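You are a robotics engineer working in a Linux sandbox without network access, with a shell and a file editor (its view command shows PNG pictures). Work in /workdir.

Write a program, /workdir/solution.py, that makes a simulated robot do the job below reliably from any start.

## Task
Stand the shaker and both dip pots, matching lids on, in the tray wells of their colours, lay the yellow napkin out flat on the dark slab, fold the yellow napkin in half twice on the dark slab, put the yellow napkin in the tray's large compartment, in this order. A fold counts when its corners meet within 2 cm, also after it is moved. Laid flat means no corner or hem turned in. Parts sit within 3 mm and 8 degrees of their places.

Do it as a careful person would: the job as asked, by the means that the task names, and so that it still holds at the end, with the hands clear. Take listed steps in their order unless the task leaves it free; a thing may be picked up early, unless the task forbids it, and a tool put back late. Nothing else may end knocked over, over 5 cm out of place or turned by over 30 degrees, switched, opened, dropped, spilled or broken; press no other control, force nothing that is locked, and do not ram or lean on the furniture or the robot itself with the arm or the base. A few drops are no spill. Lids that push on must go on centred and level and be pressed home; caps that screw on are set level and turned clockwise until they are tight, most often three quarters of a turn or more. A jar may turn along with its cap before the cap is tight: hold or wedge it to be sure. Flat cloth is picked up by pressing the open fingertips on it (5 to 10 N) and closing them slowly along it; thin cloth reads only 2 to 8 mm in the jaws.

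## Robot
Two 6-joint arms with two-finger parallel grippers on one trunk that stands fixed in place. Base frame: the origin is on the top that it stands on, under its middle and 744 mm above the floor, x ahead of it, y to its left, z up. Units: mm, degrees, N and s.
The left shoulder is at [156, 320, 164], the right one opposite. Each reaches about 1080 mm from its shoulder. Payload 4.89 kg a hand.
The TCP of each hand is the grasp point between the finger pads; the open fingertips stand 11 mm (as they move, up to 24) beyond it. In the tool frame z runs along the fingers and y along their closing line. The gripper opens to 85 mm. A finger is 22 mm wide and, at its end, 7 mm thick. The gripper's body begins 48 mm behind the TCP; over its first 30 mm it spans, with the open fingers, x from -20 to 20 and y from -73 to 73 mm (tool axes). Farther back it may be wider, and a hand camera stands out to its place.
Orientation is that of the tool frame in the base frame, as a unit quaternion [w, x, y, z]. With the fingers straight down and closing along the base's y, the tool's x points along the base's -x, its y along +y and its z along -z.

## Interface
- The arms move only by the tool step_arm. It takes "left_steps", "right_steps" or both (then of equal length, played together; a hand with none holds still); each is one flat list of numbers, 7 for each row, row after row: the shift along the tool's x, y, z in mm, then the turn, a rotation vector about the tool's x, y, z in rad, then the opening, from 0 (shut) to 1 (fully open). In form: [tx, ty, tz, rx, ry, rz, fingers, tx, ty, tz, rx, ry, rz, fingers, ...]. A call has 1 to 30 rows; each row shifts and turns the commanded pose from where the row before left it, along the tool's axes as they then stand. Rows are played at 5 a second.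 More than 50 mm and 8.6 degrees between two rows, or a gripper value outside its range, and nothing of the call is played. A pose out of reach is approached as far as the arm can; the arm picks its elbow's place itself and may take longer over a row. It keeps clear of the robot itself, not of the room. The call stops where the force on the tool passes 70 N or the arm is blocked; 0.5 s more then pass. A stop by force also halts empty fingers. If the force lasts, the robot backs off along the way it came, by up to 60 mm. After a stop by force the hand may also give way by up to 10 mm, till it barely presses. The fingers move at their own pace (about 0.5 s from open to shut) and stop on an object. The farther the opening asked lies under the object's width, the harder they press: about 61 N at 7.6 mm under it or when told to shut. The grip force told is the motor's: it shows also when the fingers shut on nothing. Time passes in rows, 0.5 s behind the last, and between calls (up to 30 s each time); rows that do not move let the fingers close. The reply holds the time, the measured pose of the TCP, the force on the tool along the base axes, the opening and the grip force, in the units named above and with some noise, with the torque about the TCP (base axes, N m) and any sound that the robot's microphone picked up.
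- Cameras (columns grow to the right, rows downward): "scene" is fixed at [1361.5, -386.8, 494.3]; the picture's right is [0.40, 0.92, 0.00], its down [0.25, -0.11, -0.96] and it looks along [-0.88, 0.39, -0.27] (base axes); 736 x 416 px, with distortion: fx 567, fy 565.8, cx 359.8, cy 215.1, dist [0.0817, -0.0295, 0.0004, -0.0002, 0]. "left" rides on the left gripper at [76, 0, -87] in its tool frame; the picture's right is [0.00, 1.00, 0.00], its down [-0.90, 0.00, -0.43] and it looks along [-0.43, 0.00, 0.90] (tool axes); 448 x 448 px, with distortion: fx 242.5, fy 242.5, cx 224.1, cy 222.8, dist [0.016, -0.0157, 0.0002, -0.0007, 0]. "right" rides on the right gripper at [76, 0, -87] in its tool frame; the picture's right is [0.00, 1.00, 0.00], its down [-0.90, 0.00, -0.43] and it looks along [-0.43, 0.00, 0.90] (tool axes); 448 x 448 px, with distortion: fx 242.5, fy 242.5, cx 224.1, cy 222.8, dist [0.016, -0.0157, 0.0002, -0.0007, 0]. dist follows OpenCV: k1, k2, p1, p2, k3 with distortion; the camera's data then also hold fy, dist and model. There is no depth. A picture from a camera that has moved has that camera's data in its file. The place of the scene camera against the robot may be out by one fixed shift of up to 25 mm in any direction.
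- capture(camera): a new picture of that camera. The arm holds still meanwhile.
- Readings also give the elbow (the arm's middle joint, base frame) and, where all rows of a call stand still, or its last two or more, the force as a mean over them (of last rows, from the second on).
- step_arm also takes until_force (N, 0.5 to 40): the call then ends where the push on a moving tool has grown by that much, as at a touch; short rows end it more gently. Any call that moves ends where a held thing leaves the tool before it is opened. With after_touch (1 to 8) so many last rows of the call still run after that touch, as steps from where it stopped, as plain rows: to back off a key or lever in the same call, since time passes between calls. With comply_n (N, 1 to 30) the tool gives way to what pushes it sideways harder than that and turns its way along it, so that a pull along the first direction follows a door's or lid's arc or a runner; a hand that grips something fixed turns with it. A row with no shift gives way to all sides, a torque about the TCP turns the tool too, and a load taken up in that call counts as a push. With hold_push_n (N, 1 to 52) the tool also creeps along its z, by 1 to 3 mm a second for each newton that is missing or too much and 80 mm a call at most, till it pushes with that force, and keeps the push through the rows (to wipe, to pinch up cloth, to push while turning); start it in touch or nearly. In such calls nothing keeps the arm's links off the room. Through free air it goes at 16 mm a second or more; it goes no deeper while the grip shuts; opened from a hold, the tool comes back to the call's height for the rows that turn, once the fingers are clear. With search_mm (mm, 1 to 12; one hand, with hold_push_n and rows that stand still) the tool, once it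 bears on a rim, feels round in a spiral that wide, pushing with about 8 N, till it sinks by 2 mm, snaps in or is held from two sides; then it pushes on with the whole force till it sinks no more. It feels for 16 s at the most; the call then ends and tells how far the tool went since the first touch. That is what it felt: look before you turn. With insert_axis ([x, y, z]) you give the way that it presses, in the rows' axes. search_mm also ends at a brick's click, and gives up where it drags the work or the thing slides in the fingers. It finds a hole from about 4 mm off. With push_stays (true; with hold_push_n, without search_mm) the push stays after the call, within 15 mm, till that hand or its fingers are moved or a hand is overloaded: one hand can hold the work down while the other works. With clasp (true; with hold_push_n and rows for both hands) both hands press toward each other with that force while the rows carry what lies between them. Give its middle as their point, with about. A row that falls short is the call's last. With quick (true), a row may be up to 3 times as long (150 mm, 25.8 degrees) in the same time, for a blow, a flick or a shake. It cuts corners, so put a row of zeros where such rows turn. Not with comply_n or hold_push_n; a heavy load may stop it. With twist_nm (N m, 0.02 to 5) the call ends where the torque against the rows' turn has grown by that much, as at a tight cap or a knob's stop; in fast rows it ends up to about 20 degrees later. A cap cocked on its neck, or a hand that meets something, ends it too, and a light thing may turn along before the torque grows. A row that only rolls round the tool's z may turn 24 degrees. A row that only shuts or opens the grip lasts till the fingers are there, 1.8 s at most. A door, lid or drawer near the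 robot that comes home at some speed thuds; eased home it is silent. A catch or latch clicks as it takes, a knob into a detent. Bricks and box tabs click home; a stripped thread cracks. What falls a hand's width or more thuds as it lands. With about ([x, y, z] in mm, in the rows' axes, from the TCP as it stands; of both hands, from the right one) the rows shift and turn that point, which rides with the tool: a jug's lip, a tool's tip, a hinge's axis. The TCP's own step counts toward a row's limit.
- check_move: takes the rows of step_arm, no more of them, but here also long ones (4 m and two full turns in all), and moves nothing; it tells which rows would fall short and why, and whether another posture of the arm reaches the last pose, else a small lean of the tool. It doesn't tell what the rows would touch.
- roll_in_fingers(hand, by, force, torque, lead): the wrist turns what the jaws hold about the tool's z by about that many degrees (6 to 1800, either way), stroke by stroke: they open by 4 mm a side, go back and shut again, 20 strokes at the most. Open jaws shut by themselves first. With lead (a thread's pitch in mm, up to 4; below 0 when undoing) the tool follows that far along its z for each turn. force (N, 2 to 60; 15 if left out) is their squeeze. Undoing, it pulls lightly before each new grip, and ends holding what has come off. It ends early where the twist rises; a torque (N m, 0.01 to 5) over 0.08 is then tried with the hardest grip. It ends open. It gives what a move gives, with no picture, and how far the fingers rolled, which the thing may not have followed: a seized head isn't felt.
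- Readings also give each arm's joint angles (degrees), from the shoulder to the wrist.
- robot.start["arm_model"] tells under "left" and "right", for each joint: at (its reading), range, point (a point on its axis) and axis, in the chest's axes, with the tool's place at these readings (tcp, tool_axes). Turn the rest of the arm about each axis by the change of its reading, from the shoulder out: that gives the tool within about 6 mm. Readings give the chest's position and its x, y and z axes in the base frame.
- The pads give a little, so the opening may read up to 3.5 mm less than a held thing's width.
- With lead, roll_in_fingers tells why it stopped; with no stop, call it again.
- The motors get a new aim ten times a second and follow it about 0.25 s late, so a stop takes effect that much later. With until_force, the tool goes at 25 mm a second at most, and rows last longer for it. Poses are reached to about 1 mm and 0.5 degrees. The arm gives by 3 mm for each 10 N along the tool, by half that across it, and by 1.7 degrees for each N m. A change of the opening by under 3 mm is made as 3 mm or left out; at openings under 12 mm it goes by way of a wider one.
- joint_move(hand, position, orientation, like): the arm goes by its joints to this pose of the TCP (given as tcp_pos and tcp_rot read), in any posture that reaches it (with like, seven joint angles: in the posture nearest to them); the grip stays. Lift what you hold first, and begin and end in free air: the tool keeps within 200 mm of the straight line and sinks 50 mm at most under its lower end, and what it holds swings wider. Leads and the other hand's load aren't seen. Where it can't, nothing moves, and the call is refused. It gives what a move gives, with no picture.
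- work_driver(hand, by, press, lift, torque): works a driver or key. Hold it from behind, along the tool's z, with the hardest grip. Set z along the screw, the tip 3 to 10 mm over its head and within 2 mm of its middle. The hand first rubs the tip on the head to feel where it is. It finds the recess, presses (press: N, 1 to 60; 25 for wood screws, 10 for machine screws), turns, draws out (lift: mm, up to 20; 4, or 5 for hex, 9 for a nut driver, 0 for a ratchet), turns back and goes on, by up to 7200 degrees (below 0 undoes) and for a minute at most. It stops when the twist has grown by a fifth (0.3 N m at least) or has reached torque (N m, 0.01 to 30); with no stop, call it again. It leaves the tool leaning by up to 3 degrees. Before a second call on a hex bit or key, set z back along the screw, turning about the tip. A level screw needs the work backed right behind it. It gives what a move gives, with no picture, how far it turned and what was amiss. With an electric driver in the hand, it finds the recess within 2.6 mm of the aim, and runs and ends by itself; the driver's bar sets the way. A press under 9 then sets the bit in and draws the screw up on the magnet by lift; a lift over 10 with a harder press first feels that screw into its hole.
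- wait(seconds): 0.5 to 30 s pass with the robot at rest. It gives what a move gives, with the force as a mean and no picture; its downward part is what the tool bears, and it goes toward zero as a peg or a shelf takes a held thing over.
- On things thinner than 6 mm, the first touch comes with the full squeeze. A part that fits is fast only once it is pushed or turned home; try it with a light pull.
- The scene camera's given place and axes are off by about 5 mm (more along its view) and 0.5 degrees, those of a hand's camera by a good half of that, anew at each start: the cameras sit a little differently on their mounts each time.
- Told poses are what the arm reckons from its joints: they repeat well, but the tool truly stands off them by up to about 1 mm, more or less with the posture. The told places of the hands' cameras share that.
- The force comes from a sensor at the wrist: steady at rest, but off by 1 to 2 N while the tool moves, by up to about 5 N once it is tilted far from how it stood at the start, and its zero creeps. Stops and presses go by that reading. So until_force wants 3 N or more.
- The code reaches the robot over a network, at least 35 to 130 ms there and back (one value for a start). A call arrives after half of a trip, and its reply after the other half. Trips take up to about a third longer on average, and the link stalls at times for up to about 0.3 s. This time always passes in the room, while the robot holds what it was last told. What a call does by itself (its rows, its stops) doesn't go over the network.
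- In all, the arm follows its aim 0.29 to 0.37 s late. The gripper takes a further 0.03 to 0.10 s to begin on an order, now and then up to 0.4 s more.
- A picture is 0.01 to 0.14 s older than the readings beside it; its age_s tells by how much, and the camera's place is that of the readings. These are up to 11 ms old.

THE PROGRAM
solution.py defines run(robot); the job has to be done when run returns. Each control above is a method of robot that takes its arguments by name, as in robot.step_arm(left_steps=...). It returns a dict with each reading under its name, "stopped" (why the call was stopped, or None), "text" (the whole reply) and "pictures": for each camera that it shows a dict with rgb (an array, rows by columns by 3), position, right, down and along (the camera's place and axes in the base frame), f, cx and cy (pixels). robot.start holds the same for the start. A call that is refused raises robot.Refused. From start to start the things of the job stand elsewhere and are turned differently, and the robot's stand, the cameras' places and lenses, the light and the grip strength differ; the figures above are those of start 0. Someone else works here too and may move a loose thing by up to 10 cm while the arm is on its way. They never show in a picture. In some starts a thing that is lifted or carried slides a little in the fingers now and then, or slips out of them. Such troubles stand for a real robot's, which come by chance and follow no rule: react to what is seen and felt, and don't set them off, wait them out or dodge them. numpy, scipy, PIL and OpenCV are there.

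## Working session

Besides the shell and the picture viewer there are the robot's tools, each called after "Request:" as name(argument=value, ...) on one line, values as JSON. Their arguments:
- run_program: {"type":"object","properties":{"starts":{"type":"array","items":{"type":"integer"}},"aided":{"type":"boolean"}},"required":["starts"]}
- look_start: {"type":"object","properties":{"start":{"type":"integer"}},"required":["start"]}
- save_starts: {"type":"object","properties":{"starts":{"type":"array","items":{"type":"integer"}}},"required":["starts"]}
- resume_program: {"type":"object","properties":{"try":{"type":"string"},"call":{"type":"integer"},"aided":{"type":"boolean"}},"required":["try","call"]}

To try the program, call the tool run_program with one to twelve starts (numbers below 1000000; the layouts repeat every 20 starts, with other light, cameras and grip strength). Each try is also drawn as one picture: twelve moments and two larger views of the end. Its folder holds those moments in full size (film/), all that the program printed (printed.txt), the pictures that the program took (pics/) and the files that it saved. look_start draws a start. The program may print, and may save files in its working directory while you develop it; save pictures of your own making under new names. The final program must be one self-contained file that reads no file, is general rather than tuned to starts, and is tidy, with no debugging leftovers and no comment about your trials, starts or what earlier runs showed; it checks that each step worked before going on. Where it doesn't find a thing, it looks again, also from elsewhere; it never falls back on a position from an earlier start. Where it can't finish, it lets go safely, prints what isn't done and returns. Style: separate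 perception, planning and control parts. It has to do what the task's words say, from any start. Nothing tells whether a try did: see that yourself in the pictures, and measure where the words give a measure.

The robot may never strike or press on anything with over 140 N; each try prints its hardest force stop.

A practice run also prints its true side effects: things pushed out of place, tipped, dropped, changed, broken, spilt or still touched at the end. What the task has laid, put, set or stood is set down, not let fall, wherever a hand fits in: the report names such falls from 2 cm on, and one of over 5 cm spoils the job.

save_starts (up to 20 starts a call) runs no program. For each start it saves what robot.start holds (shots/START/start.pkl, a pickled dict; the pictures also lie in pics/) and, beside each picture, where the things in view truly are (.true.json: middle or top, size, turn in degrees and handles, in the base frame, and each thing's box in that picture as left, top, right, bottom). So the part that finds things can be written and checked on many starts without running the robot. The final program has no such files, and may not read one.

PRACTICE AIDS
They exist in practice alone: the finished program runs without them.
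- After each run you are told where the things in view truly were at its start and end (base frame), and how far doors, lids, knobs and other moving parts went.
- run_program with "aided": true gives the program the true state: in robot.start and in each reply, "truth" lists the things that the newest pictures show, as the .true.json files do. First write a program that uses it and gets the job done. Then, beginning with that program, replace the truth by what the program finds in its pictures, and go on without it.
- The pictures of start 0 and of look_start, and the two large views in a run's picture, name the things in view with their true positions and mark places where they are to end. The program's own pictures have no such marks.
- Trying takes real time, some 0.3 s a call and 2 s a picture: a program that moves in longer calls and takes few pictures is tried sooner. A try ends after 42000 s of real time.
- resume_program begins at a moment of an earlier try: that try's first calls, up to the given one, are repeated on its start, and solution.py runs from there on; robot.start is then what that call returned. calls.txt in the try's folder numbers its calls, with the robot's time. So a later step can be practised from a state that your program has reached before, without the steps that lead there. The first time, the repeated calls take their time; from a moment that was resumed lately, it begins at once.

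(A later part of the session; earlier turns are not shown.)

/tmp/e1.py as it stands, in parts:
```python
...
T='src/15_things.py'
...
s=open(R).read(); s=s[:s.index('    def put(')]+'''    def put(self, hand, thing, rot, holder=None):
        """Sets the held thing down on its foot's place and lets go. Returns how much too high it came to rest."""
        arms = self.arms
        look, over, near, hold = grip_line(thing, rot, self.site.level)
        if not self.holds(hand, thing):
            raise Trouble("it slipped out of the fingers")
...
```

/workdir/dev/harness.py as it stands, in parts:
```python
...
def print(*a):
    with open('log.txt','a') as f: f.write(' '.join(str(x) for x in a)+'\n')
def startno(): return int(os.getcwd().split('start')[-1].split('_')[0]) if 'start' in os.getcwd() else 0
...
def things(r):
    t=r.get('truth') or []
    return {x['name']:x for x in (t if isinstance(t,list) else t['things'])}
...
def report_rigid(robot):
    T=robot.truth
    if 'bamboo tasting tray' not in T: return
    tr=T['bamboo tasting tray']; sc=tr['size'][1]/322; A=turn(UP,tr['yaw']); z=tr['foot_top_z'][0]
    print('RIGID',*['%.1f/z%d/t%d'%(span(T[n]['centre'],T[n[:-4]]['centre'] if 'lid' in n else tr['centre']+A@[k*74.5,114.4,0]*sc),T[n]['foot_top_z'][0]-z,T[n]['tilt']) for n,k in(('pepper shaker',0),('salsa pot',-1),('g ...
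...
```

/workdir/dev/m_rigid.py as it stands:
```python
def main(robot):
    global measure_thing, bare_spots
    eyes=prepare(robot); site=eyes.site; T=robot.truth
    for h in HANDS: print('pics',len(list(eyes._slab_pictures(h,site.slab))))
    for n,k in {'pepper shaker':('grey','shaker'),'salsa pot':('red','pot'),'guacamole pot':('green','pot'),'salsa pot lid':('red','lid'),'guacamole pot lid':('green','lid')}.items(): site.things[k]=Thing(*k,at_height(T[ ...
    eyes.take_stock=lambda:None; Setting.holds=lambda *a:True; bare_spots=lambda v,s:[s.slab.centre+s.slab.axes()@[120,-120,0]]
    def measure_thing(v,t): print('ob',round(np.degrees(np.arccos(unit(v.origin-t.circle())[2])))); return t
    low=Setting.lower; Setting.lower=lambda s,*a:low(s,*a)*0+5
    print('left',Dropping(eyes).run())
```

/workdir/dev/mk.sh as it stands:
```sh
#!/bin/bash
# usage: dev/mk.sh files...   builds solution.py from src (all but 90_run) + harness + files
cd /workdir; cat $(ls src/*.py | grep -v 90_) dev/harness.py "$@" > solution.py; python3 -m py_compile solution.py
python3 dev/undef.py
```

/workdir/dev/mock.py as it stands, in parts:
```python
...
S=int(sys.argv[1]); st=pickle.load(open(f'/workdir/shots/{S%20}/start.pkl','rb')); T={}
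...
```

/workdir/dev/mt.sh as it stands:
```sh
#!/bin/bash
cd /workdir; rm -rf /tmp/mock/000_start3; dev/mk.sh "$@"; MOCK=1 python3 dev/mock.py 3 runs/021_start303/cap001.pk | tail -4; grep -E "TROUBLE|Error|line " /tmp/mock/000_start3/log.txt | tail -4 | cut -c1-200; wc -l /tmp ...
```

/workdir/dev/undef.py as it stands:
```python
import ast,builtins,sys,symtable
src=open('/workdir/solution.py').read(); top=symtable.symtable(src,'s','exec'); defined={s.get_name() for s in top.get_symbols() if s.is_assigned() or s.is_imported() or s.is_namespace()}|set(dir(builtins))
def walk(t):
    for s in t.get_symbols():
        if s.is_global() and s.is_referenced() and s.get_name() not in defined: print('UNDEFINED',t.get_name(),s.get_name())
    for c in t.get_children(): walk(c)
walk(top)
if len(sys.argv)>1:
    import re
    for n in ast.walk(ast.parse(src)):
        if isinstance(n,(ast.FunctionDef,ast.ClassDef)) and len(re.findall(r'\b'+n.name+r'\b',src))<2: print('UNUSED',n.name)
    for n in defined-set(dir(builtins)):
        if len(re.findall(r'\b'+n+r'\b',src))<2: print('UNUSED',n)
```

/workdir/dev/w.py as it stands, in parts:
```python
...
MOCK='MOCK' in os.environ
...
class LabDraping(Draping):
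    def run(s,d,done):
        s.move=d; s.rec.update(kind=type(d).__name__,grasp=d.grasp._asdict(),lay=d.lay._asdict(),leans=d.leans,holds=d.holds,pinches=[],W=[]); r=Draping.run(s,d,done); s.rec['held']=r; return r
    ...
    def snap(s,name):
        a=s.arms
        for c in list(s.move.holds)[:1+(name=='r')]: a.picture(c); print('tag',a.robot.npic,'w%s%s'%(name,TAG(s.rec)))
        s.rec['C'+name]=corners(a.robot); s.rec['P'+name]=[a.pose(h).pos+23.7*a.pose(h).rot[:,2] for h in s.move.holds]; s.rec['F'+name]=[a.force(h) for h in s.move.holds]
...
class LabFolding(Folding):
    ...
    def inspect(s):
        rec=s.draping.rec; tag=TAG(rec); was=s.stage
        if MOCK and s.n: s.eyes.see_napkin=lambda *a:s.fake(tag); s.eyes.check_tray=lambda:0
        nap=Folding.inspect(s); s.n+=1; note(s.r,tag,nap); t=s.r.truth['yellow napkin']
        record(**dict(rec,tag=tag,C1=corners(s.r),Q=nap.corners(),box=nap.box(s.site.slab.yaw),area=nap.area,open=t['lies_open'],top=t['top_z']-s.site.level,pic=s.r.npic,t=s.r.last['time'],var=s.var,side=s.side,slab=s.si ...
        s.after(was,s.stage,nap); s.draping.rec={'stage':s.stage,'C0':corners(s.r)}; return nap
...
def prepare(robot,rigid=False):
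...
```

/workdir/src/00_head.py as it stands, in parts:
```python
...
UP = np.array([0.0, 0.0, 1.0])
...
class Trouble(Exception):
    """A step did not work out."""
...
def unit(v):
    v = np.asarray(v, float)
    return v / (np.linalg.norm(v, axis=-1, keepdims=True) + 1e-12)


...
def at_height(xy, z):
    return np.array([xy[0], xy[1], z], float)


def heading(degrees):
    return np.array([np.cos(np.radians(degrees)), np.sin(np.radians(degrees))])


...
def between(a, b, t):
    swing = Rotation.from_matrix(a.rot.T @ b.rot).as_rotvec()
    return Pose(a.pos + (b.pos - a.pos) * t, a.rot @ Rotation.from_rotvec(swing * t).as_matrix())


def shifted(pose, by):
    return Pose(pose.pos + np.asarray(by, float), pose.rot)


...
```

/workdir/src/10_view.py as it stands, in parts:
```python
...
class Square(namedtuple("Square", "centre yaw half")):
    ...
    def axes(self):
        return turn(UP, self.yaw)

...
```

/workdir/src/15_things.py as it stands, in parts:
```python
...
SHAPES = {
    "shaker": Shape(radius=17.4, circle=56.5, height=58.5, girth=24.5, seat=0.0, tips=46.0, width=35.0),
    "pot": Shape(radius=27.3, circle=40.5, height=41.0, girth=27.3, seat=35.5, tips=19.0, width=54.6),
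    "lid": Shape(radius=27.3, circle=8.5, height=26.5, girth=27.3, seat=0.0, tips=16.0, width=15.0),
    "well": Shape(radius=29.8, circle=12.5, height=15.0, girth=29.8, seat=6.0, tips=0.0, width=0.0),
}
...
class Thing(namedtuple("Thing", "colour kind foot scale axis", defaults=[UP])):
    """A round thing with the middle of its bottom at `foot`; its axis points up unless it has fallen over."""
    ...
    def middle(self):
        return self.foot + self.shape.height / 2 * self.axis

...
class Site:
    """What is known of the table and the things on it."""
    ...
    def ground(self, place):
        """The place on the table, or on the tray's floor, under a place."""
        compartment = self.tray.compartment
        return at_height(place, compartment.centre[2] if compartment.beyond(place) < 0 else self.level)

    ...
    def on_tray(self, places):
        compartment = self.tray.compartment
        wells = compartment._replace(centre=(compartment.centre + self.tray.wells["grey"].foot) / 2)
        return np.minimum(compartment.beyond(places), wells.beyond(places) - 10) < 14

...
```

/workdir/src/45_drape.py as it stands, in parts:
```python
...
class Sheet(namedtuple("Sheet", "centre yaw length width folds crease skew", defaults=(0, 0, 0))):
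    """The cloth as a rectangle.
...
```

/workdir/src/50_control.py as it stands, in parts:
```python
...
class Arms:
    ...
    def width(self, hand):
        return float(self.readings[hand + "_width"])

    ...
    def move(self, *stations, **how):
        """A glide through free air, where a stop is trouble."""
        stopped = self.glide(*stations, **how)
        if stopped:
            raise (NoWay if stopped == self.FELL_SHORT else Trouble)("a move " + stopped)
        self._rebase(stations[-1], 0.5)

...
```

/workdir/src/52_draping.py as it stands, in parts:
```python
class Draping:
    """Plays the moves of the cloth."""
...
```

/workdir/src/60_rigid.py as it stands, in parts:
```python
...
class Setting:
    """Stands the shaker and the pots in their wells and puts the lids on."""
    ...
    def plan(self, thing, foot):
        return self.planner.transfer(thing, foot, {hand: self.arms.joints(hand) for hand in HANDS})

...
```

```bash
cd /workdir; cat src/15_things.py; cat src/30_kin.py | sed -n 1,95p | grep -n "^def \|^class \|^[A-Z_]* =" 
```

```text
# ======================================================================================
# Perception: the tray and the round things
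# ======================================================================================

# Each round thing is known by one level circle on it: the shaker's cap, a pot's rim, a lid's edge, a well's ring.
# These are the proportions of the set; its size is measured on the tray. `seat` is the height at which
# what goes into or onto it comes to stand, `tips` and `width` tell where the fingers hold it.
Shape = namedtuple("Shape", "radius circle height girth seat tips width")
SHAPES = {
    "shaker": Shape(radius=17.4, circle=56.5, height=58.5, girth=24.5, seat=0.0, tips=46.0, width=35.0),
    "pot": Shape(radius=27.3, circle=40.5, height=41.0, girth=27.3, seat=35.5, tips=19.0, width=54.6),
    "lid": Shape(radius=27.3, circle=8.5, height=26.5, girth=27.3, seat=0.0, tips=16.0, width=15.0),
    "well": Shape(radius=29.8, circle=12.5, height=15.0, girth=29.8, seat=6.0, tips=0.0, width=0.0),
}
WELL_COLOURS = ("red", "grey", "green")
WELL_PITCH, WELLS_TO_COMPARTMENT, COMPARTMENT_HALF = 74.5, 158.0, 110.0

Tray = namedtuple("Tray", "wells compartment scale")


class Thing(namedtuple("Thing", "colour kind foot scale axis", defaults=[UP])):
    """A round thing with the middle of its bottom at `foot`; its axis points up unless it has fallen over."""

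    @property
    def key(self):
        return self.colour, self.kind

    @property
    def shape(self):
        return Shape(*(self.scale * np.array(SHAPES[self.kind])))

    def circle(self):
        return self.foot + self.shape.circle * UP

    def seat(self):
        return self.foot + self.shape.seat * UP

    def middle(self):
        return self.foot + self.shape.height / 2 * self.axis

    def stood_on(self, foot):
        return self._replace(foot=foot, axis=UP)

    def righted(self):
        """The thing turned upright about the place where fingers hold it."""
        return self.stood_on(self.foot + self.shape.tips * (self.axis - UP))


def spokes(count):
    return np.c_[heading(np.arange(count) * 360 / count).T, np.zeros(count)]


def roundness(colours, radii):
    """For each cell and radius (in cells): how much of a circle round it shows as an edge, and how much is in view."""
    tones = cv2.GaussianBlur(tone(colours), (3, 3), 0.7)
    dx, dy = np.gradient(tones, axis=(0, 1))
    power = (dx * dx + dy * dy).sum(-1) + 0.002
    edges = [np.nan_to_num(field.sum(-1) / power) for field in (dx * dx - dy * dy, 2 * dx * dy)]
    reach = int(max(radii)) + 3
    x, y = np.mgrid[-reach:reach + 1, -reach:reach + 1]
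    doubled, found = 2 * np.arctan2(y, x), []
    for radius in radii:
        ring = np.exp(-((np.hypot(x, y) - radius) / 0.8) ** 2)
        ring /= ring.sum()
        found.append(cv2.filter2D(edges[0], -1, ring * np.cos(doubled)) + cv2.filter2D(edges[1], -1, ring * np.sin(doubled)))
    return np.array(found), cv2.filter2D(np.isfinite(power).astype(np.float32), -1, ring)


def disc(radius):
    return np.uint8(np.hypot(*np.mgrid[-int(radius):int(radius) + 1, -int(radius):int(radius) + 1]) <= radius)


def disc_mean(values, radius):
    return cv2.filter2D(np.nan_to_num(values).astype(np.float32), -1, disc(radius) / disc(radius).sum())


def circle_scores(views, grid, radius, colour, sizes=(0.97, 1.03)):
    """How well all views agree on a circle of about this radius, filled with this colour, at each place of a grid."""
    cell = grid[1, 0, 0] - grid[0, 0, 0]
    total, weight = 0.0, 0.35
    for view in views:
        colours = view.colours(grid)
        rounds, shown = roundness(colours, radius / cell * np.array(sizes))
        filled = ramp(disc_mean(tint(colours, colour), 0.9 * radius / cell), 0.15, 0.7)
        total, weight = total + (0.15 * shown + 0.85 * rounds) * filled, weight + shown
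    return (total / weight).max(0)


def dark_body_scores(views, grid, radius):
    """How surely the slanted views show a dark body standing on each place of a grid."""
    total, weight = 0.1, 0.2
    for view in views:
        sight = view.origin - grid
        colours = view.colours(grid + 0.8 * radius * (UP + unit(sight * [1, 1, 0])))
        light = colours.mean(-1)
        trust = ramp(np.hypot(sight[..., 0], sight[..., 1]) / sight[..., 2], 0.15, 0.4) * np.isfinite(light)
        dark = ramp(light / np.nanpercentile(view.rgb, 90), 0.7, 0.45) * tint(colours, "grey")
        total, weight = total + trust * np.nan_to_num(dark), weight + trust
    return total / weight


def peaks(scores, grid, apart, count):
    """The best places of a score map with their scores, best first."""
    scores, found = scores.copy(), []
    for _ in range(count):
        cell = np.unravel_index(scores.argmax(), scores.shape)
        found.append((grid[cell], scores[cell]))
        scores[np.linalg.norm(grid - grid[cell], axis=-1) < apart] = -1
    return found


def centre_of_rings(view, centre, radius):
    """The place near a guess round which a rim looks most alike in all directions."""
    rim = (np.arange(0.8 * radius, 1.13 * radius, 0.5)[:, None, None] * spokes(60)).reshape(-1, 3)
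    for reach, step in ((4.8, 0.8), (0.8, 0.2)):
        centres = level_grid(centre, reach, step, centre[2]).reshape(-1, 3)
        tones = tone(view.colours(centres[:, None] + rim)).reshape(len(centres), -1, 60, 3)
        steps = np.nan_to_num(tones[:, 2:] - tones[:, :-2])
        steps /= np.linalg.norm(steps, axis=-1, keepdims=True) + 0.3
        centre = centres[(steps.mean(2) ** 2).sum((1, 2)).argmax()]
    return centre


def likely_things(views, grid, barred, colour, kind, scale):
    """Where on a grid a thing may stand, the likeliest place first. `barred` marks the cells where it can't."""
    shape = Thing(colour, kind, None, scale).shape
    scores = circle_scores(views, grid + shape.circle * UP, shape.radius, colour)
    if kind == "shaker":
        scores += circle_scores(views, grid + 6 * UP, shape.girth, colour)
        scores *= dark_body_scores(views, grid, shape.girth) / 2
    return [Thing(colour, kind, place, scale) for place, score in peaks(scores * ~barred, grid, 40, 3) if score > 0.25]


def measure_thing(view, thing, reach=14.0):
    """The thing as a close view from above shows it, within `reach` of where it is thought to be; None if it isn't there."""
    grid = level_grid(thing.foot, reach + 45, 1.2, thing.circle()[2])
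    near = np.linalg.norm(grid - thing.circle(), axis=-1) < reach
    (centre, score), = peaks(circle_scores([view], grid, thing.shape.radius, thing.colour, (0.96, 1.0, 1.04)) * near, grid, 1, 1)
    centre = centre_of_rings(view, centre, thing.shape.radius)
    if score < 0.42 or thing.kind not in ("shaker", kind_by_rim(view, centre, thing.shape.radius, thing.colour)):
        return None
    return thing._replace(foot=at_height(centre, thing.foot[2]))


def sits_level(view, lid):
    """Whether a lid's knob stands over its middle; the more slanted the view, the less it can tell."""
    top, sight = lid.foot + (lid.shape.height - 1) * UP, unit(view.origin - lid.foot)
    return span(centre_of_rings(view, top, lid.shape.width / 2), top) < max(1.3, 14 * span(sight, UP))


def kind_by_rim(view, centre, radius, colour):
    """A well has a wooden ring; a pot's rim has its colour and is lighter than its inside; a lid is all alike."""
    inner, rim = np.nan_to_num(view.colours(centre + radius * np.array([0.7, 0.93])[:, None, None] * spokes(36))) + 1
    if tint(rim, "wood").mean() > tint(rim, colour).mean():
        return "well"
    if tint(rim, colour).mean() < 0.4:
        return None
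    return "pot" if np.median(inner.max(-1) / rim.max(-1)) < 0.85 else "lid"


def find_tray(views, grid, pattern, kinds):
    """The tray, known by the `kinds` of things on top at its outer wells and by the wooden floor beside them."""
    level = grid[0, 0, 2]
    wood = np.nan_to_num(np.fmax.reduce([tint(view.colours(grid), "wood") for view in views]))

    def places_of(colour):
        scores = [circle_scores(views, grid + (top.circle()[2] - level) * UP,
                                top.shape.radius * (0.85 if top.kind == "well" else 1.0), colour, (0.92, 1.0, 1.08))
                  for top in pile_at(pattern, colour) if top.kind in kinds]
        return peaks(np.max(scores, axis=0), grid, 30, 5)

    best, least = None, 0.3
    for (red, red_score), (green, green_score), side in itertools.product(places_of("red"), places_of("green"), (-90, 90)):
        tray = tray_from_wells(red, green, side)
        floor = np.vstack([tray.compartment._replace(half=half).outline(5)[0] for half in (40, 90)])
        cells = (floor - grid[0, 0])[:, :2] / (grid[1, 0, 0] - grid[0, 0, 0])
        score = min(red_score, green_score) * ndimage.map_coordinates(wood, cells.T, order=1).mean()
        if 0.85 < tray.scale < 1.18 and score > least:
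            best, least = tray, score
    return best


def tray_from_wells(red, green, side):
    """The tray whose outer wells stand at these places, with the compartment to one side (degrees) of their row."""
    scale, middle, yaw = span(red, green) / (2 * WELL_PITCH), (red + green) / 2, bearing(green - red) + side
    wells = {colour: Thing(colour, "well", foot, scale) for colour, foot in zip(WELL_COLOURS, (red, middle, green))}
    centre = wells["grey"].seat() + at_height(heading(yaw), 0) * WELLS_TO_COMPARTMENT * scale
    return Tray(wells, Square(centre, yaw, COMPARTMENT_HALF * scale), scale)


def in_place(tray, key):
    """A thing as it stands in its place in the tray."""
    colour, kind = key
    return Thing(colour, kind, holder_of(tray, key).seat(), tray.scale)


def holder_of(tray, key):
    """The well that a thing goes into, or the pot that a lid goes onto."""
    colour, kind = key
    return in_place(tray, (colour, "pot")) if kind == "lid" else tray.wells[colour]


def pile_at(tray, colour):
    """An outer well with all that belongs in it, from the top down."""
    return [in_place(tray, (colour, "lid")), in_place(tray, (colour, "pot")), tray.wells[colour]]


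def measure_tray(view, tray):
    """The tray as a close view of its wells shows it; None if they aren't there."""
    tops = [first(measure_thing(view, thing) for thing in pile_at(tray, colour)) for colour in ("red", "green")]
    if not all(tops):
        return None
    red, green = (at_height(top.foot, tray.wells["grey"].foot[2]) for top in tops)
    return tray_from_wells(red, green, 90 * np.sign(wrap(tray.compartment.yaw - bearing(green - red))))


class Site:
    """What is known of the table and the things on it."""

    CELL = 2.5

    def __init__(self):
        self.level = 0.0
        self.slab = None
        self.brink = None
        self.wall = None
        self.bare = None  # for each cell of the grid, how far the bare table reaches round it
        self.tray = None
        self.things = {}
        self.seated = []
        self.astray = set()  # things that may have fallen: they haven't been seen to stand since they were last sought or gripped

    def grid(self):
        """The part of the table's level that the arms can work on."""
        return level_grid((250, 0), (430, 760), self.CELL, self.level)

    def ground(self, place):
        """The place on the table, or on the tray's floor, under a place."""
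        compartment = self.tray.compartment
        return at_height(place, compartment.centre[2] if compartment.beyond(place) < 0 else self.level)

    def over_table(self, places):
        """How far places lie over the table, or beyond its front edge."""
        beyond = (places - self.slab.centre) @ self.slab.axes()[:, 0] - self.brink if self.brink else -np.inf
        over = places[..., 2] - self.level
        return np.where(np.minimum(over, beyond) > 0, np.hypot(over, beyond), np.maximum(over, beyond))

    def over_background(self, places):
        """How far places lie from the space behind the table and to its right, where furniture may stand."""
        if self.slab is None:
            return np.maximum(places[..., 2] - 280, places[..., 0] + 130)
        ahead, left, up = np.moveaxis((places - self.slab.centre) @ self.slab.axes(), -1, 0)
        return np.maximum(up - 280, np.minimum(ahead + 2.15 * self.slab.half, left + 3.2 * self.slab.half))

    def hazard(self, places):
        """How bad it is if a thing falls onto places: not at all on the bare table, most near its edge."""
        cells = np.moveaxis(places[..., :2] - self.grid()[0, 0, :2], -1, 0) / self.CELL
        to_brink = self.brink - (places - self.slab.centre) @ self.slab.axes()[:, 0]
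        return 4 * ramp(ndimage.map_coordinates(self.bare, cells, order=1), 50, 20) + 6 * ramp(to_brink, 90, 40) + 20 * (to_brink < 20)

    def on_tray(self, places):
        compartment = self.tray.compartment
        wells = compartment._replace(centre=(compartment.centre + self.tray.wells["grey"].foot) / 2)
        return np.minimum(compartment.beyond(places), wells.beyond(places) - 10) < 14

    def tray_rims(self):
        """The tray's walls as capsules."""
        centre, half = at_height(self.tray.compartment.centre, self.level + 12), self.tray.compartment.half + 7
        to_wells = at_height(self.tray.wells["grey"].foot - centre, 0)
        across = half * np.cross(UP, unit(to_wells))
        bars = [centre - half * unit(to_wells), centre + half * unit(to_wells), centre + 1.27 * to_wells]
        return capsules([*((bar - across, bar + across, 8) for bar in bars),
                         *((bars[0] + side, bars[2] + side, 8) for side in (across, -across))])

    def obstacles(self, *apart_from):
        """The things as capsules, leaving out some of them and what these stand on."""
        things = [thing for thing in self.things.values()
                  if all(thing.key != other.key and span(thing.foot, other.foot) > 15 for other in apart_from)]
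        return capsules([(thing.foot, thing.foot + (thing.shape.height - 0.7 * thing.shape.girth) * UP, thing.shape.girth)
                         for thing in things]) if things else None

    def free_room(self, places, wells=True):
        """How far places on the table lie from the robot's feet, the things and perhaps the wells."""
        things = [*self.things.values(), *(self.tray.wells.values() if wells else ())]
        discs = [(np.zeros(2), 50), *((SHOULDER * mirror, 75) for mirror in MIRROR.values()),
                 *((thing.foot, thing.shape.girth) for thing in things)]
        return np.min([np.linalg.norm(places[..., :2] - centre[:2], axis=-1) - radius for centre, radius in discs], axis=0)


def bare_reach(views, grid):
    """For each cell of a grid, how far it is to the nearest thing on the table. Each view hides other parts of the table."""
    bare = np.nan_to_num(np.fmax.reduce([tint(view.colours(grid), "grey") for view in views])) > 0.5
    return (grid[1, 0, 0] - grid[0, 0, 0]) * ndimage.distance_transform_edt(ndimage.binary_closing(bare))


def bare_spots(view, site):
    """Places on the slab with nothing near them, the freest first."""
    grid = level_grid(site.slab.centre, 1.45 * site.slab.half, 4.0, site.level)
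    room = np.min([bare_reach([view], grid), 25 - site.slab.beyond(grid), site.free_room(grid)], axis=0)
    return [place for place, free in peaks(room, grid, 70, 5) if free > 45]
7:SHOULDER = np.array([60.0, -420.0, 164.0])  # of the right arm; the left arm is its mirror image
8:MIRROR = {"right": np.array([1.0, 1.0, 1.0]), "left": np.array([1.0, -1.0, 1.0])}
10:JOINT_RANGE = np.array([[-170, 170], [-95, 112], [2, 161.5], [-66, 273], [-170, 170], [-175, 175]], float)
11:CAMERA_MOUNT = np.array([76.0, 0.0, -87.0])
12:TRUNK = capsules([((0, 0, 0), (0, 0, 40), 50), ((-80, 0, 95), (55, 0, 95), 27), ((-80, 0, 102), (-80, 0, 102), 32),
14:FEET = joined(TRUNK, capsules([(SHOULDER * mirror * [1, 1, 0], SHOULDER * mirror, 75) for mirror in MIRROR.values()]))
18:def arm_joints(hand, pose):
38:def arm_shape(hand, joints, opening=FULL_OPENING):
77:def own_room(joints, links):
86:def stand_room(links, stand_links):
92:def mutual_room(links, other_links):
```

```bash
cd /workdir; python3 - <<'E'
import sys; sys.path.insert(0,'dev')
from ed import *
import inspect,ed; print(inspect.getsource(ed))
E
cat > dev/drop.py <<'E'
NM={('grey','shaker'):'pepper shaker',('red','pot'):'salsa pot',('green','pot'):'guacamole pot',('red','lid'):'salsa pot lid',('green','lid'):'guacamole pot lid'}
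class Dropping(Setting):
    TRIES=14; ON_TRAY=.75; HIGH=0; SKIP=()
    def __init__(s,eyes):
        Setting.__init__(s,eyes); s.dropped=set(); s.rng=np.random.default_rng(startno()); move=s.arms.move; stock=eyes.take_stock; s.way=None
        def mv(*st,**k):
            way,s.way=s.way,None
            if way is None: return move(*st,**k)
            h=next(iter(st[0])); on=[i for i,p in enumerate(way) if i and s.site.on_tray(p.pos)]; i=s.rng.choice(on if on and s.rng.random()<s.ON_TRAY else range(1,len(way)))
            p=shifted(between(way[i-1],way[i],s.rng.random()),s.HIGH*UP); move(*st[:i-1],{h:p},{h:(shifted(p,.7*(way[i].pos-way[i-1].pos)),s.arms.width(h)+8)},**k); raise Trouble('let fall')
        def st():
            stock(); T=s.arms.robot.truth
            for k in s.dropped-set(s.site.seated):
                t=T[NM[k]]; f=s.site.things.get(k); c=s.site.tray.compartment
                print('DROP',*k,'cap',s.arms.robot.npic,'tilt',t['tilt'],'z',round(t['centre'][2]-s.site.level-SHAPES[k[1]].height*s.site.tray.scale/2),'at',np.round((t['centre']-c.centre)@c.axes())[:2],'found',f and (round(float(np.linalg.norm(f.middle()-t['centre'])),1),round(np.degrees(np.arccos(f.axis[2])))),'astray'*(k in s.site.astray))
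        s.arms.move=mv; eyes.take_stock=st
    def take(s,hand,thing,way):
        t=Setting.take(s,hand,thing,way)
        if t.key not in s.dropped and t.key not in s.SKIP: s.dropped.add(t.key); s.way=way
        return t
E
cat > dev/e47.py <<'E'
class D45(LabDraping):
    def secure(s,hands):
        Draping.secure(s,hands)
        if isinstance(s.move,(Stow,Flatten)): s.snap('h')
class F45(LabFolding):
    LOOKS=16
def main(robot):
    eyes=prepare(robot); k=startno()//20%12
    if not MOCK:
        del eyes.THINGS; Dropping.SKIP=[(('green','pot'),('red','lid')),(('red','pot'),('green','lid'))][k%2]
        print('left',Dropping(eyes).run()); report_rigid(robot)
    F=F45(eyes,D45)
    try: print('left',F.run())
    except Stop: pass
E
dev/mk.sh dev/w.py dev/drop.py dev/m_rigid.py; time MOCK=1 python3 dev/mock.py 3 | tail; grep -v "^  #" /tmp/mock/000_start3/log.txt | cut -c1-150 | head -60
```

```text
def sub(f,a,b,n=1):
    f='/workdir/'+f; s=open(f).read(); assert a in s,(f,a); open(f,'w').write(s.replace(a,b,n))
def cut(f,a,b,new):
    f='/workdir/'+f; s=open(f).read(); i=s.index(a); j=s.index(b,i) if b else len(s); open(f,'w').write(s[:i]+new+s[j:])

mock done 3 4339
pics 6
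pics 6
ob 33
ob 39
Trouble: let fall.
DROP grey shaker cap 14 tilt 0 z 0 at [  63. -741.] found (0.0, 0) astray
ob 0
put ('grey', 'shaker') left 0 5.0 0.0 False
ob 33
ob 39
nudge 5.0 5.0
nudge 5.0 5.0
nudge 5.0 5.0
nudge 5.0 5.0
nudge 5.0 5.0
nudge 5.0 5.0
nudge 5.0 5.0
ob 0
put ('grey', 'shaker') left 45 5.0 0.0 False
ob 33
ob 37
Trouble: let fall.
DROP red pot cap 21 tilt 0 z 0 at [-114. -638.] found (0.4, 0) astray
ob 0
put ('red', 'pot') left 0 5.0 0.0 False
ob 33
ob 37
nudge 5.0 5.0
nudge 5.0 5.0
nudge 5.0 5.0
nudge 5.0 5.0
nudge 5.0 5.0
nudge 5.0 5.0
nudge 5.0 5.0
ob 0
put ('red', 'pot') left 45 5.0 0.0 False
ob 3
ob 3
Trouble: let fall.
DROP green pot cap 28 tilt 0 z 0 at [ 172. -629.] found (0.4, 0) astray
ob 0
put ('green', 'pot') right 0 5.0 0.0 False
ob 3
ob 3
nudge 5.0 5.0
nudge 5.0 5.0
nudge 5.0 5.0
nudge 5.0 5.0
nudge 5.0 5.0
nudge 5.0 5.0
nudge 5.0 5.0
ob 0
put ('green', 'pot') left 15 5.0 0.0 False
ob 33
ob 33
Trouble: let fall.
DROP red lid cap 35 tilt 0 z 0 at [  27. -598.] found (0.5, 0) astray
ob 0
put ('red', 'lid') right 0 5.0 0.0 False
ob 33
real	5m52.339s
user	5m34.402s
sys	0m18.121s
```

```bash
cd /workdir; cat > dev/m_lying.py <<'E'
def main(robot):
    eyes=prepare(robot); site=eyes.site; T=robot.truth; rng=np.random.default_rng(startno()); S=Setting(eyes); out=[]
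    for k,n in NM.items(): site.things[k]=Thing(*k,at_height(T[n]['centre'],site.level),site.tray.scale)
    key=('grey','shaker'); home=site.things[key]; c=site.tray.compartment; spot=site.slab.centre+site.slab.axes()@[60,0,0]
    for i in range(6):
        p=site.ground(c.centre+c.axes()@[*rng.uniform(-80,80,2),0]) if i<3 else site.ground(home.foot+(c.centre-home.foot)*rng.uniform(0,.6))
        ax=unit(at_height(heading(rng.uniform(0,360)),-.15)); th=home._replace(foot=p+24*UP,axis=ax); site.things[key]=th; t=time.time(); pl=S.plan(th,spot)
        out.append('%s%s %s %.0fs'%('T' if i<3 else 'B',p[:2].round(),pl and (pl.hand[0],round(np.degrees(np.arcsin(pl.way[0].rot[2,0]))),len(pl.way)),time.time()-t))
    builtins.print(*out,sep=' | ')
E
dev/mk.sh dev/w.py dev/drop.py dev/m_lying.py; for s in 0 1 2 3 4 5 6 7; do MOCK=1 python3 dev/mock.py $s | grep -v "mock done" & (( s % 2 )) && wait; done; wait
```

```text
T[233. 504.] None 1s | T[322. 590.] None 1s | T[310. 569.] None 1s | B[ 189. -234.] None 1s | B[225.  -1.] None 1s | B[243. 113.] None 1s
T[297. 495.] None 3s | T[427. 472.] ('l', -55, 14) 2s | T[339. 435.] None 1s | B[150. 293.] None 4s | B[-86.  61.] None 1s | B[-79.  68.] None 1s
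T[327. 452.] ('l', -55, 13) 2s | T[279. 425.] ('l', -55, 9) 3s | T[366. 440.] None 1s | B[127.  78.] None 1s | B[  43. -129.] None 1s | B[129.  83.] ('r', -55, 24) 2s
T[307. 388.] ('l', -55, 8) 2s | T[382. 351.] None 1s | T[367. 365.] ('l', -55, 8) 2s | B[ 318. -272.] None 1s | B[334. -93.] ('r', -55, 15) 2s | B[337. -62.] ('r', -55, 19) 2s
T[440. 526.] None 1s | T[535. 414.] None 1s | T[541. 433.] None 1s | B[448. 178.] None 2s | B[ 417. -151.] ('r', -55, 16) 2s | B[447. 168.] ('r', -55, 6) 2s
T[432. 561.] None 1s | T[354. 447.] None 1s | T[469. 516.] ('l', -55, 13) 2s | B[280.  36.] ('r', -55, 17) 2s | B[272.   8.] None 1s | B[306. 137.] ('r', -55, 17) 2s
T[382. 416.] None 1s | T[355. 519.] None 3s | T[403. 414.] ('l', -55, 9) 2s | B[ 447. -330.] ('r', -55, 14) 2s | B[414.  33.] ('r', -55, 9) 2s | B[408.  98.] ('r', -55, 16) 2s
T[250. 381.] None 6s | T[342. 312.] ('r', -55, 11) 3s | T[257. 281.] ('r', -55, 10) 3s | B[ 411. -215.] ('r', -55, 6) 2s | B[ 427. -305.] ('r', -55, 7) 2s | B[ 413. -226.] ('l', -55, 17) 2s
```

```bash
cd /workdir; dev/mt.sh dev/w.py dev/drop.py dev/e47.py; cat src/30_kin.py
```

```text
mock done 3 438
17 /tmp/mock/000_start3/rec.jsonl


# ======================================================================================
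# Planning: the arms
# ======================================================================================

SHOULDER = np.array([60.0, -420.0, 164.0])  # of the right arm; the left arm is its mirror image
MIRROR = {"right": np.array([1.0, 1.0, 1.0]), "left": np.array([1.0, -1.0, 1.0])}
UPPER_ARM, FOREARM, WRIST_DROP, WRIST_SIDE, ARM_SIDE, HAND_LENGTH = 425.0, 392.0, 100.0, 127.0, 134.0, 242.0
JOINT_RANGE = np.array([[-170, 170], [-95, 112], [2, 161.5], [-66, 273], [-170, 170], [-175, 175]], float)
CAMERA_MOUNT = np.array([76.0, 0.0, -87.0])
TRUNK = capsules([((0, 0, 0), (0, 0, 40), 50), ((-80, 0, 95), (55, 0, 95), 27), ((-80, 0, 102), (-80, 0, 102), 32),
                  ((-5, 0, 100), (-170, 0, 800), 18)])
FEET = joined(TRUNK, capsules([(SHOULDER * mirror * [1, 1, 0], SHOULDER * mirror, 75) for mirror in MIRROR.values()]))
STAND, MOVING, OUTER, ARM, WRIST, HAND, FINGERS = np.s_[:3, 2:, 4:, :8, 5:8, 8:, 12:]


def arm_joints(hand, pose):
    """Joint angles for poses of the TCP (elbow up); NaN where out of reach."""
    mirror = MIRROR[hand]
    x_tool, z_tool = pose.rot[..., 0] * mirror, pose.rot[..., 2] * mirror
    wrist = pose.pos * mirror - HAND_LENGTH * z_tool - SHOULDER
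    with np.errstate(invalid="ignore", divide="ignore"):
        q1 = np.arctan2(wrist[..., 1], wrist[..., 0]) - np.arcsin(ARM_SIDE / np.hypot(wrist[..., 0], wrist[..., 1]))
        out = np.stack([np.cos(q1), np.sin(q1), 0 * q1], -1)
        side = np.cross(UP, out)
        drop = unit(np.cross(z_tool, side))
        fore_end = wrist - WRIST_DROP * drop
        r, z = dot(fore_end, out), fore_end[..., 2]
        q3 = np.arccos((r * r + z * z - UPPER_ARM ** 2 - FOREARM ** 2) / (2 * UPPER_ARM * FOREARM))
    q2 = np.arctan2(r, z) - np.arctan2(FOREARM * np.sin(q3), UPPER_ARM + FOREARM * np.cos(q3))
    q4 = q2 + q3 + np.pi - (np.arctan2(dot(drop, out), drop[..., 2]) + np.pi / 2) % (2 * np.pi)
    q5 = np.arccos(np.clip(dot(z_tool, side), -1, 1))
    q6 = np.arctan2(dot(x_tool, np.cross(drop, z_tool)), -dot(x_tool, drop))
    return np.degrees(np.stack([wrap(q1, 2 * np.pi), q2, q3, q4, q5, q6], -1))


def arm_shape(hand, joints, opening=FULL_OPENING):
    """The TCP's pose and the arm's links, from its base to the fingers, for sets of joint angles."""
    q1, q2, q3, q4, q5, q6 = np.moveaxis(np.radians(joints), -1, 0)[..., None]
    out = np.concatenate([np.cos(q1), np.sin(q1), 0 * q1], -1)
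    side = np.cross(UP, out)
    upper, fore, drop = (np.sin(a) * out + np.cos(a) * UP for a in (q2, q2 + q3, q2 + q3 + np.pi / 2 - q4))
    z_tool = np.cos(q5) * side + np.sin(q5) * np.cross(side, drop)
    x_tool = np.sin(q6) * np.cross(drop, z_tool) - np.cos(q6) * drop
    y_tool = np.cross(z_tool, x_tool)
    shoulder = SHOULDER + 0 * out
    elbow = shoulder + UPPER_ARM * upper
    fore_end = elbow + FOREARM * fore + (ARM_SIDE - WRIST_SIDE) * side
    wrist = fore_end + WRIST_DROP * drop + WRIST_SIDE * side
    tcp = wrist + HAND_LENGTH * z_tool
    opening = np.asarray(opening)[..., None]
    knuckle, tip = (28 + 0.28 * opening) * y_tool, (opening / 2 + 2) * y_tool
    camera, box = tcp + 76 * x_tool - 95 * z_tool, tcp - 55 * x_tool - 95 * z_tool
    tips = tcp + (tip_reach(opening) - 11) * z_tool
    links = capsules([
        (shoulder - 164 * UP, shoulder + 10 * UP, 72),
        (shoulder + 38 * side, shoulder + 158 * side, 60),
        (shoulder + 138 * side, shoulder + 138 * side + 400 * upper, 50),
        (elbow + 27 * side, elbow + 147 * side, 55),
        (elbow + 7 * side, fore_end, 38),
        (fore_end - 20 * side, fore_end + 120 * side, 40),
        (wrist - 110 * drop, wrist + 10 * drop, 40),
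        (wrist - 20 * z_tool, tcp - 142 * z_tool, 40),
        (tcp - 142 * z_tool, tcp - 110 * z_tool, 38),
        (camera, camera, 28),
        (box, box, 25),
        (tcp - 55 * z_tool - knuckle, tcp - 55 * z_tool + knuckle, 22),
        (tips + tip, tcp - 35 * z_tool + tip + 12 * y_tool, 12),
        (tips - tip, tcp - 35 * z_tool - tip - 12 * y_tool, 12)])
    mirror = MIRROR[hand]
    x_tool, z_tool = x_tool * mirror, z_tool * mirror
    pose = Pose(tcp * mirror, np.stack([x_tool, np.cross(z_tool, x_tool), z_tool], -1))
    return pose, Capsules(links.starts * mirror, links.ends * mirror, links.radii)


def own_room(joints, links):
    """How much room (mm) postures leave to the arm itself, the trunk, the joints' ends and singular postures."""
    lift, bend, pitch = np.moveaxis(np.radians(joints[..., 1:4]), -1, 0)
    wrist_reach = UPPER_ARM * np.sin(lift) + FOREARM * np.sin(lift + bend) + WRIST_DROP * np.cos(lift + bend - pitch)
    return np.min([stand_room(links, links), gap(part(links, np.s_[2:12]), TRUNK) - 14, gap(part(links, FINGERS), TRUNK) - 6,
                   4 * np.minimum(joints - JOINT_RANGE[:, 0], JOINT_RANGE[:, 1] - joints).min(-1) - 12,
                   4 * (joints[..., 2] - 16), 4 * (65 - abs(joints[..., 4] - 90)), wrist_reach - 90], axis=0)


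def stand_room(links, stand_links):
    """The room of a wrist and hand to an arm's stand, round which the robot keeps a wide berth."""
    wrist, hand = (gap(part(links, which), part(stand_links, STAND)) for which in (WRIST, HAND))
    return np.minimum(wrist - 30, (hand - 24) / 2)


def mutual_room(links, other_links):
    """How much room the two arms leave to each other."""
    return np.min([gap(part(links, ARM), other_links) - 15, gap(links, part(other_links, ARM)) - 15,
                   stand_room(links, other_links), gap(part(links, HAND), part(other_links, HAND)) - 4], axis=0)
```

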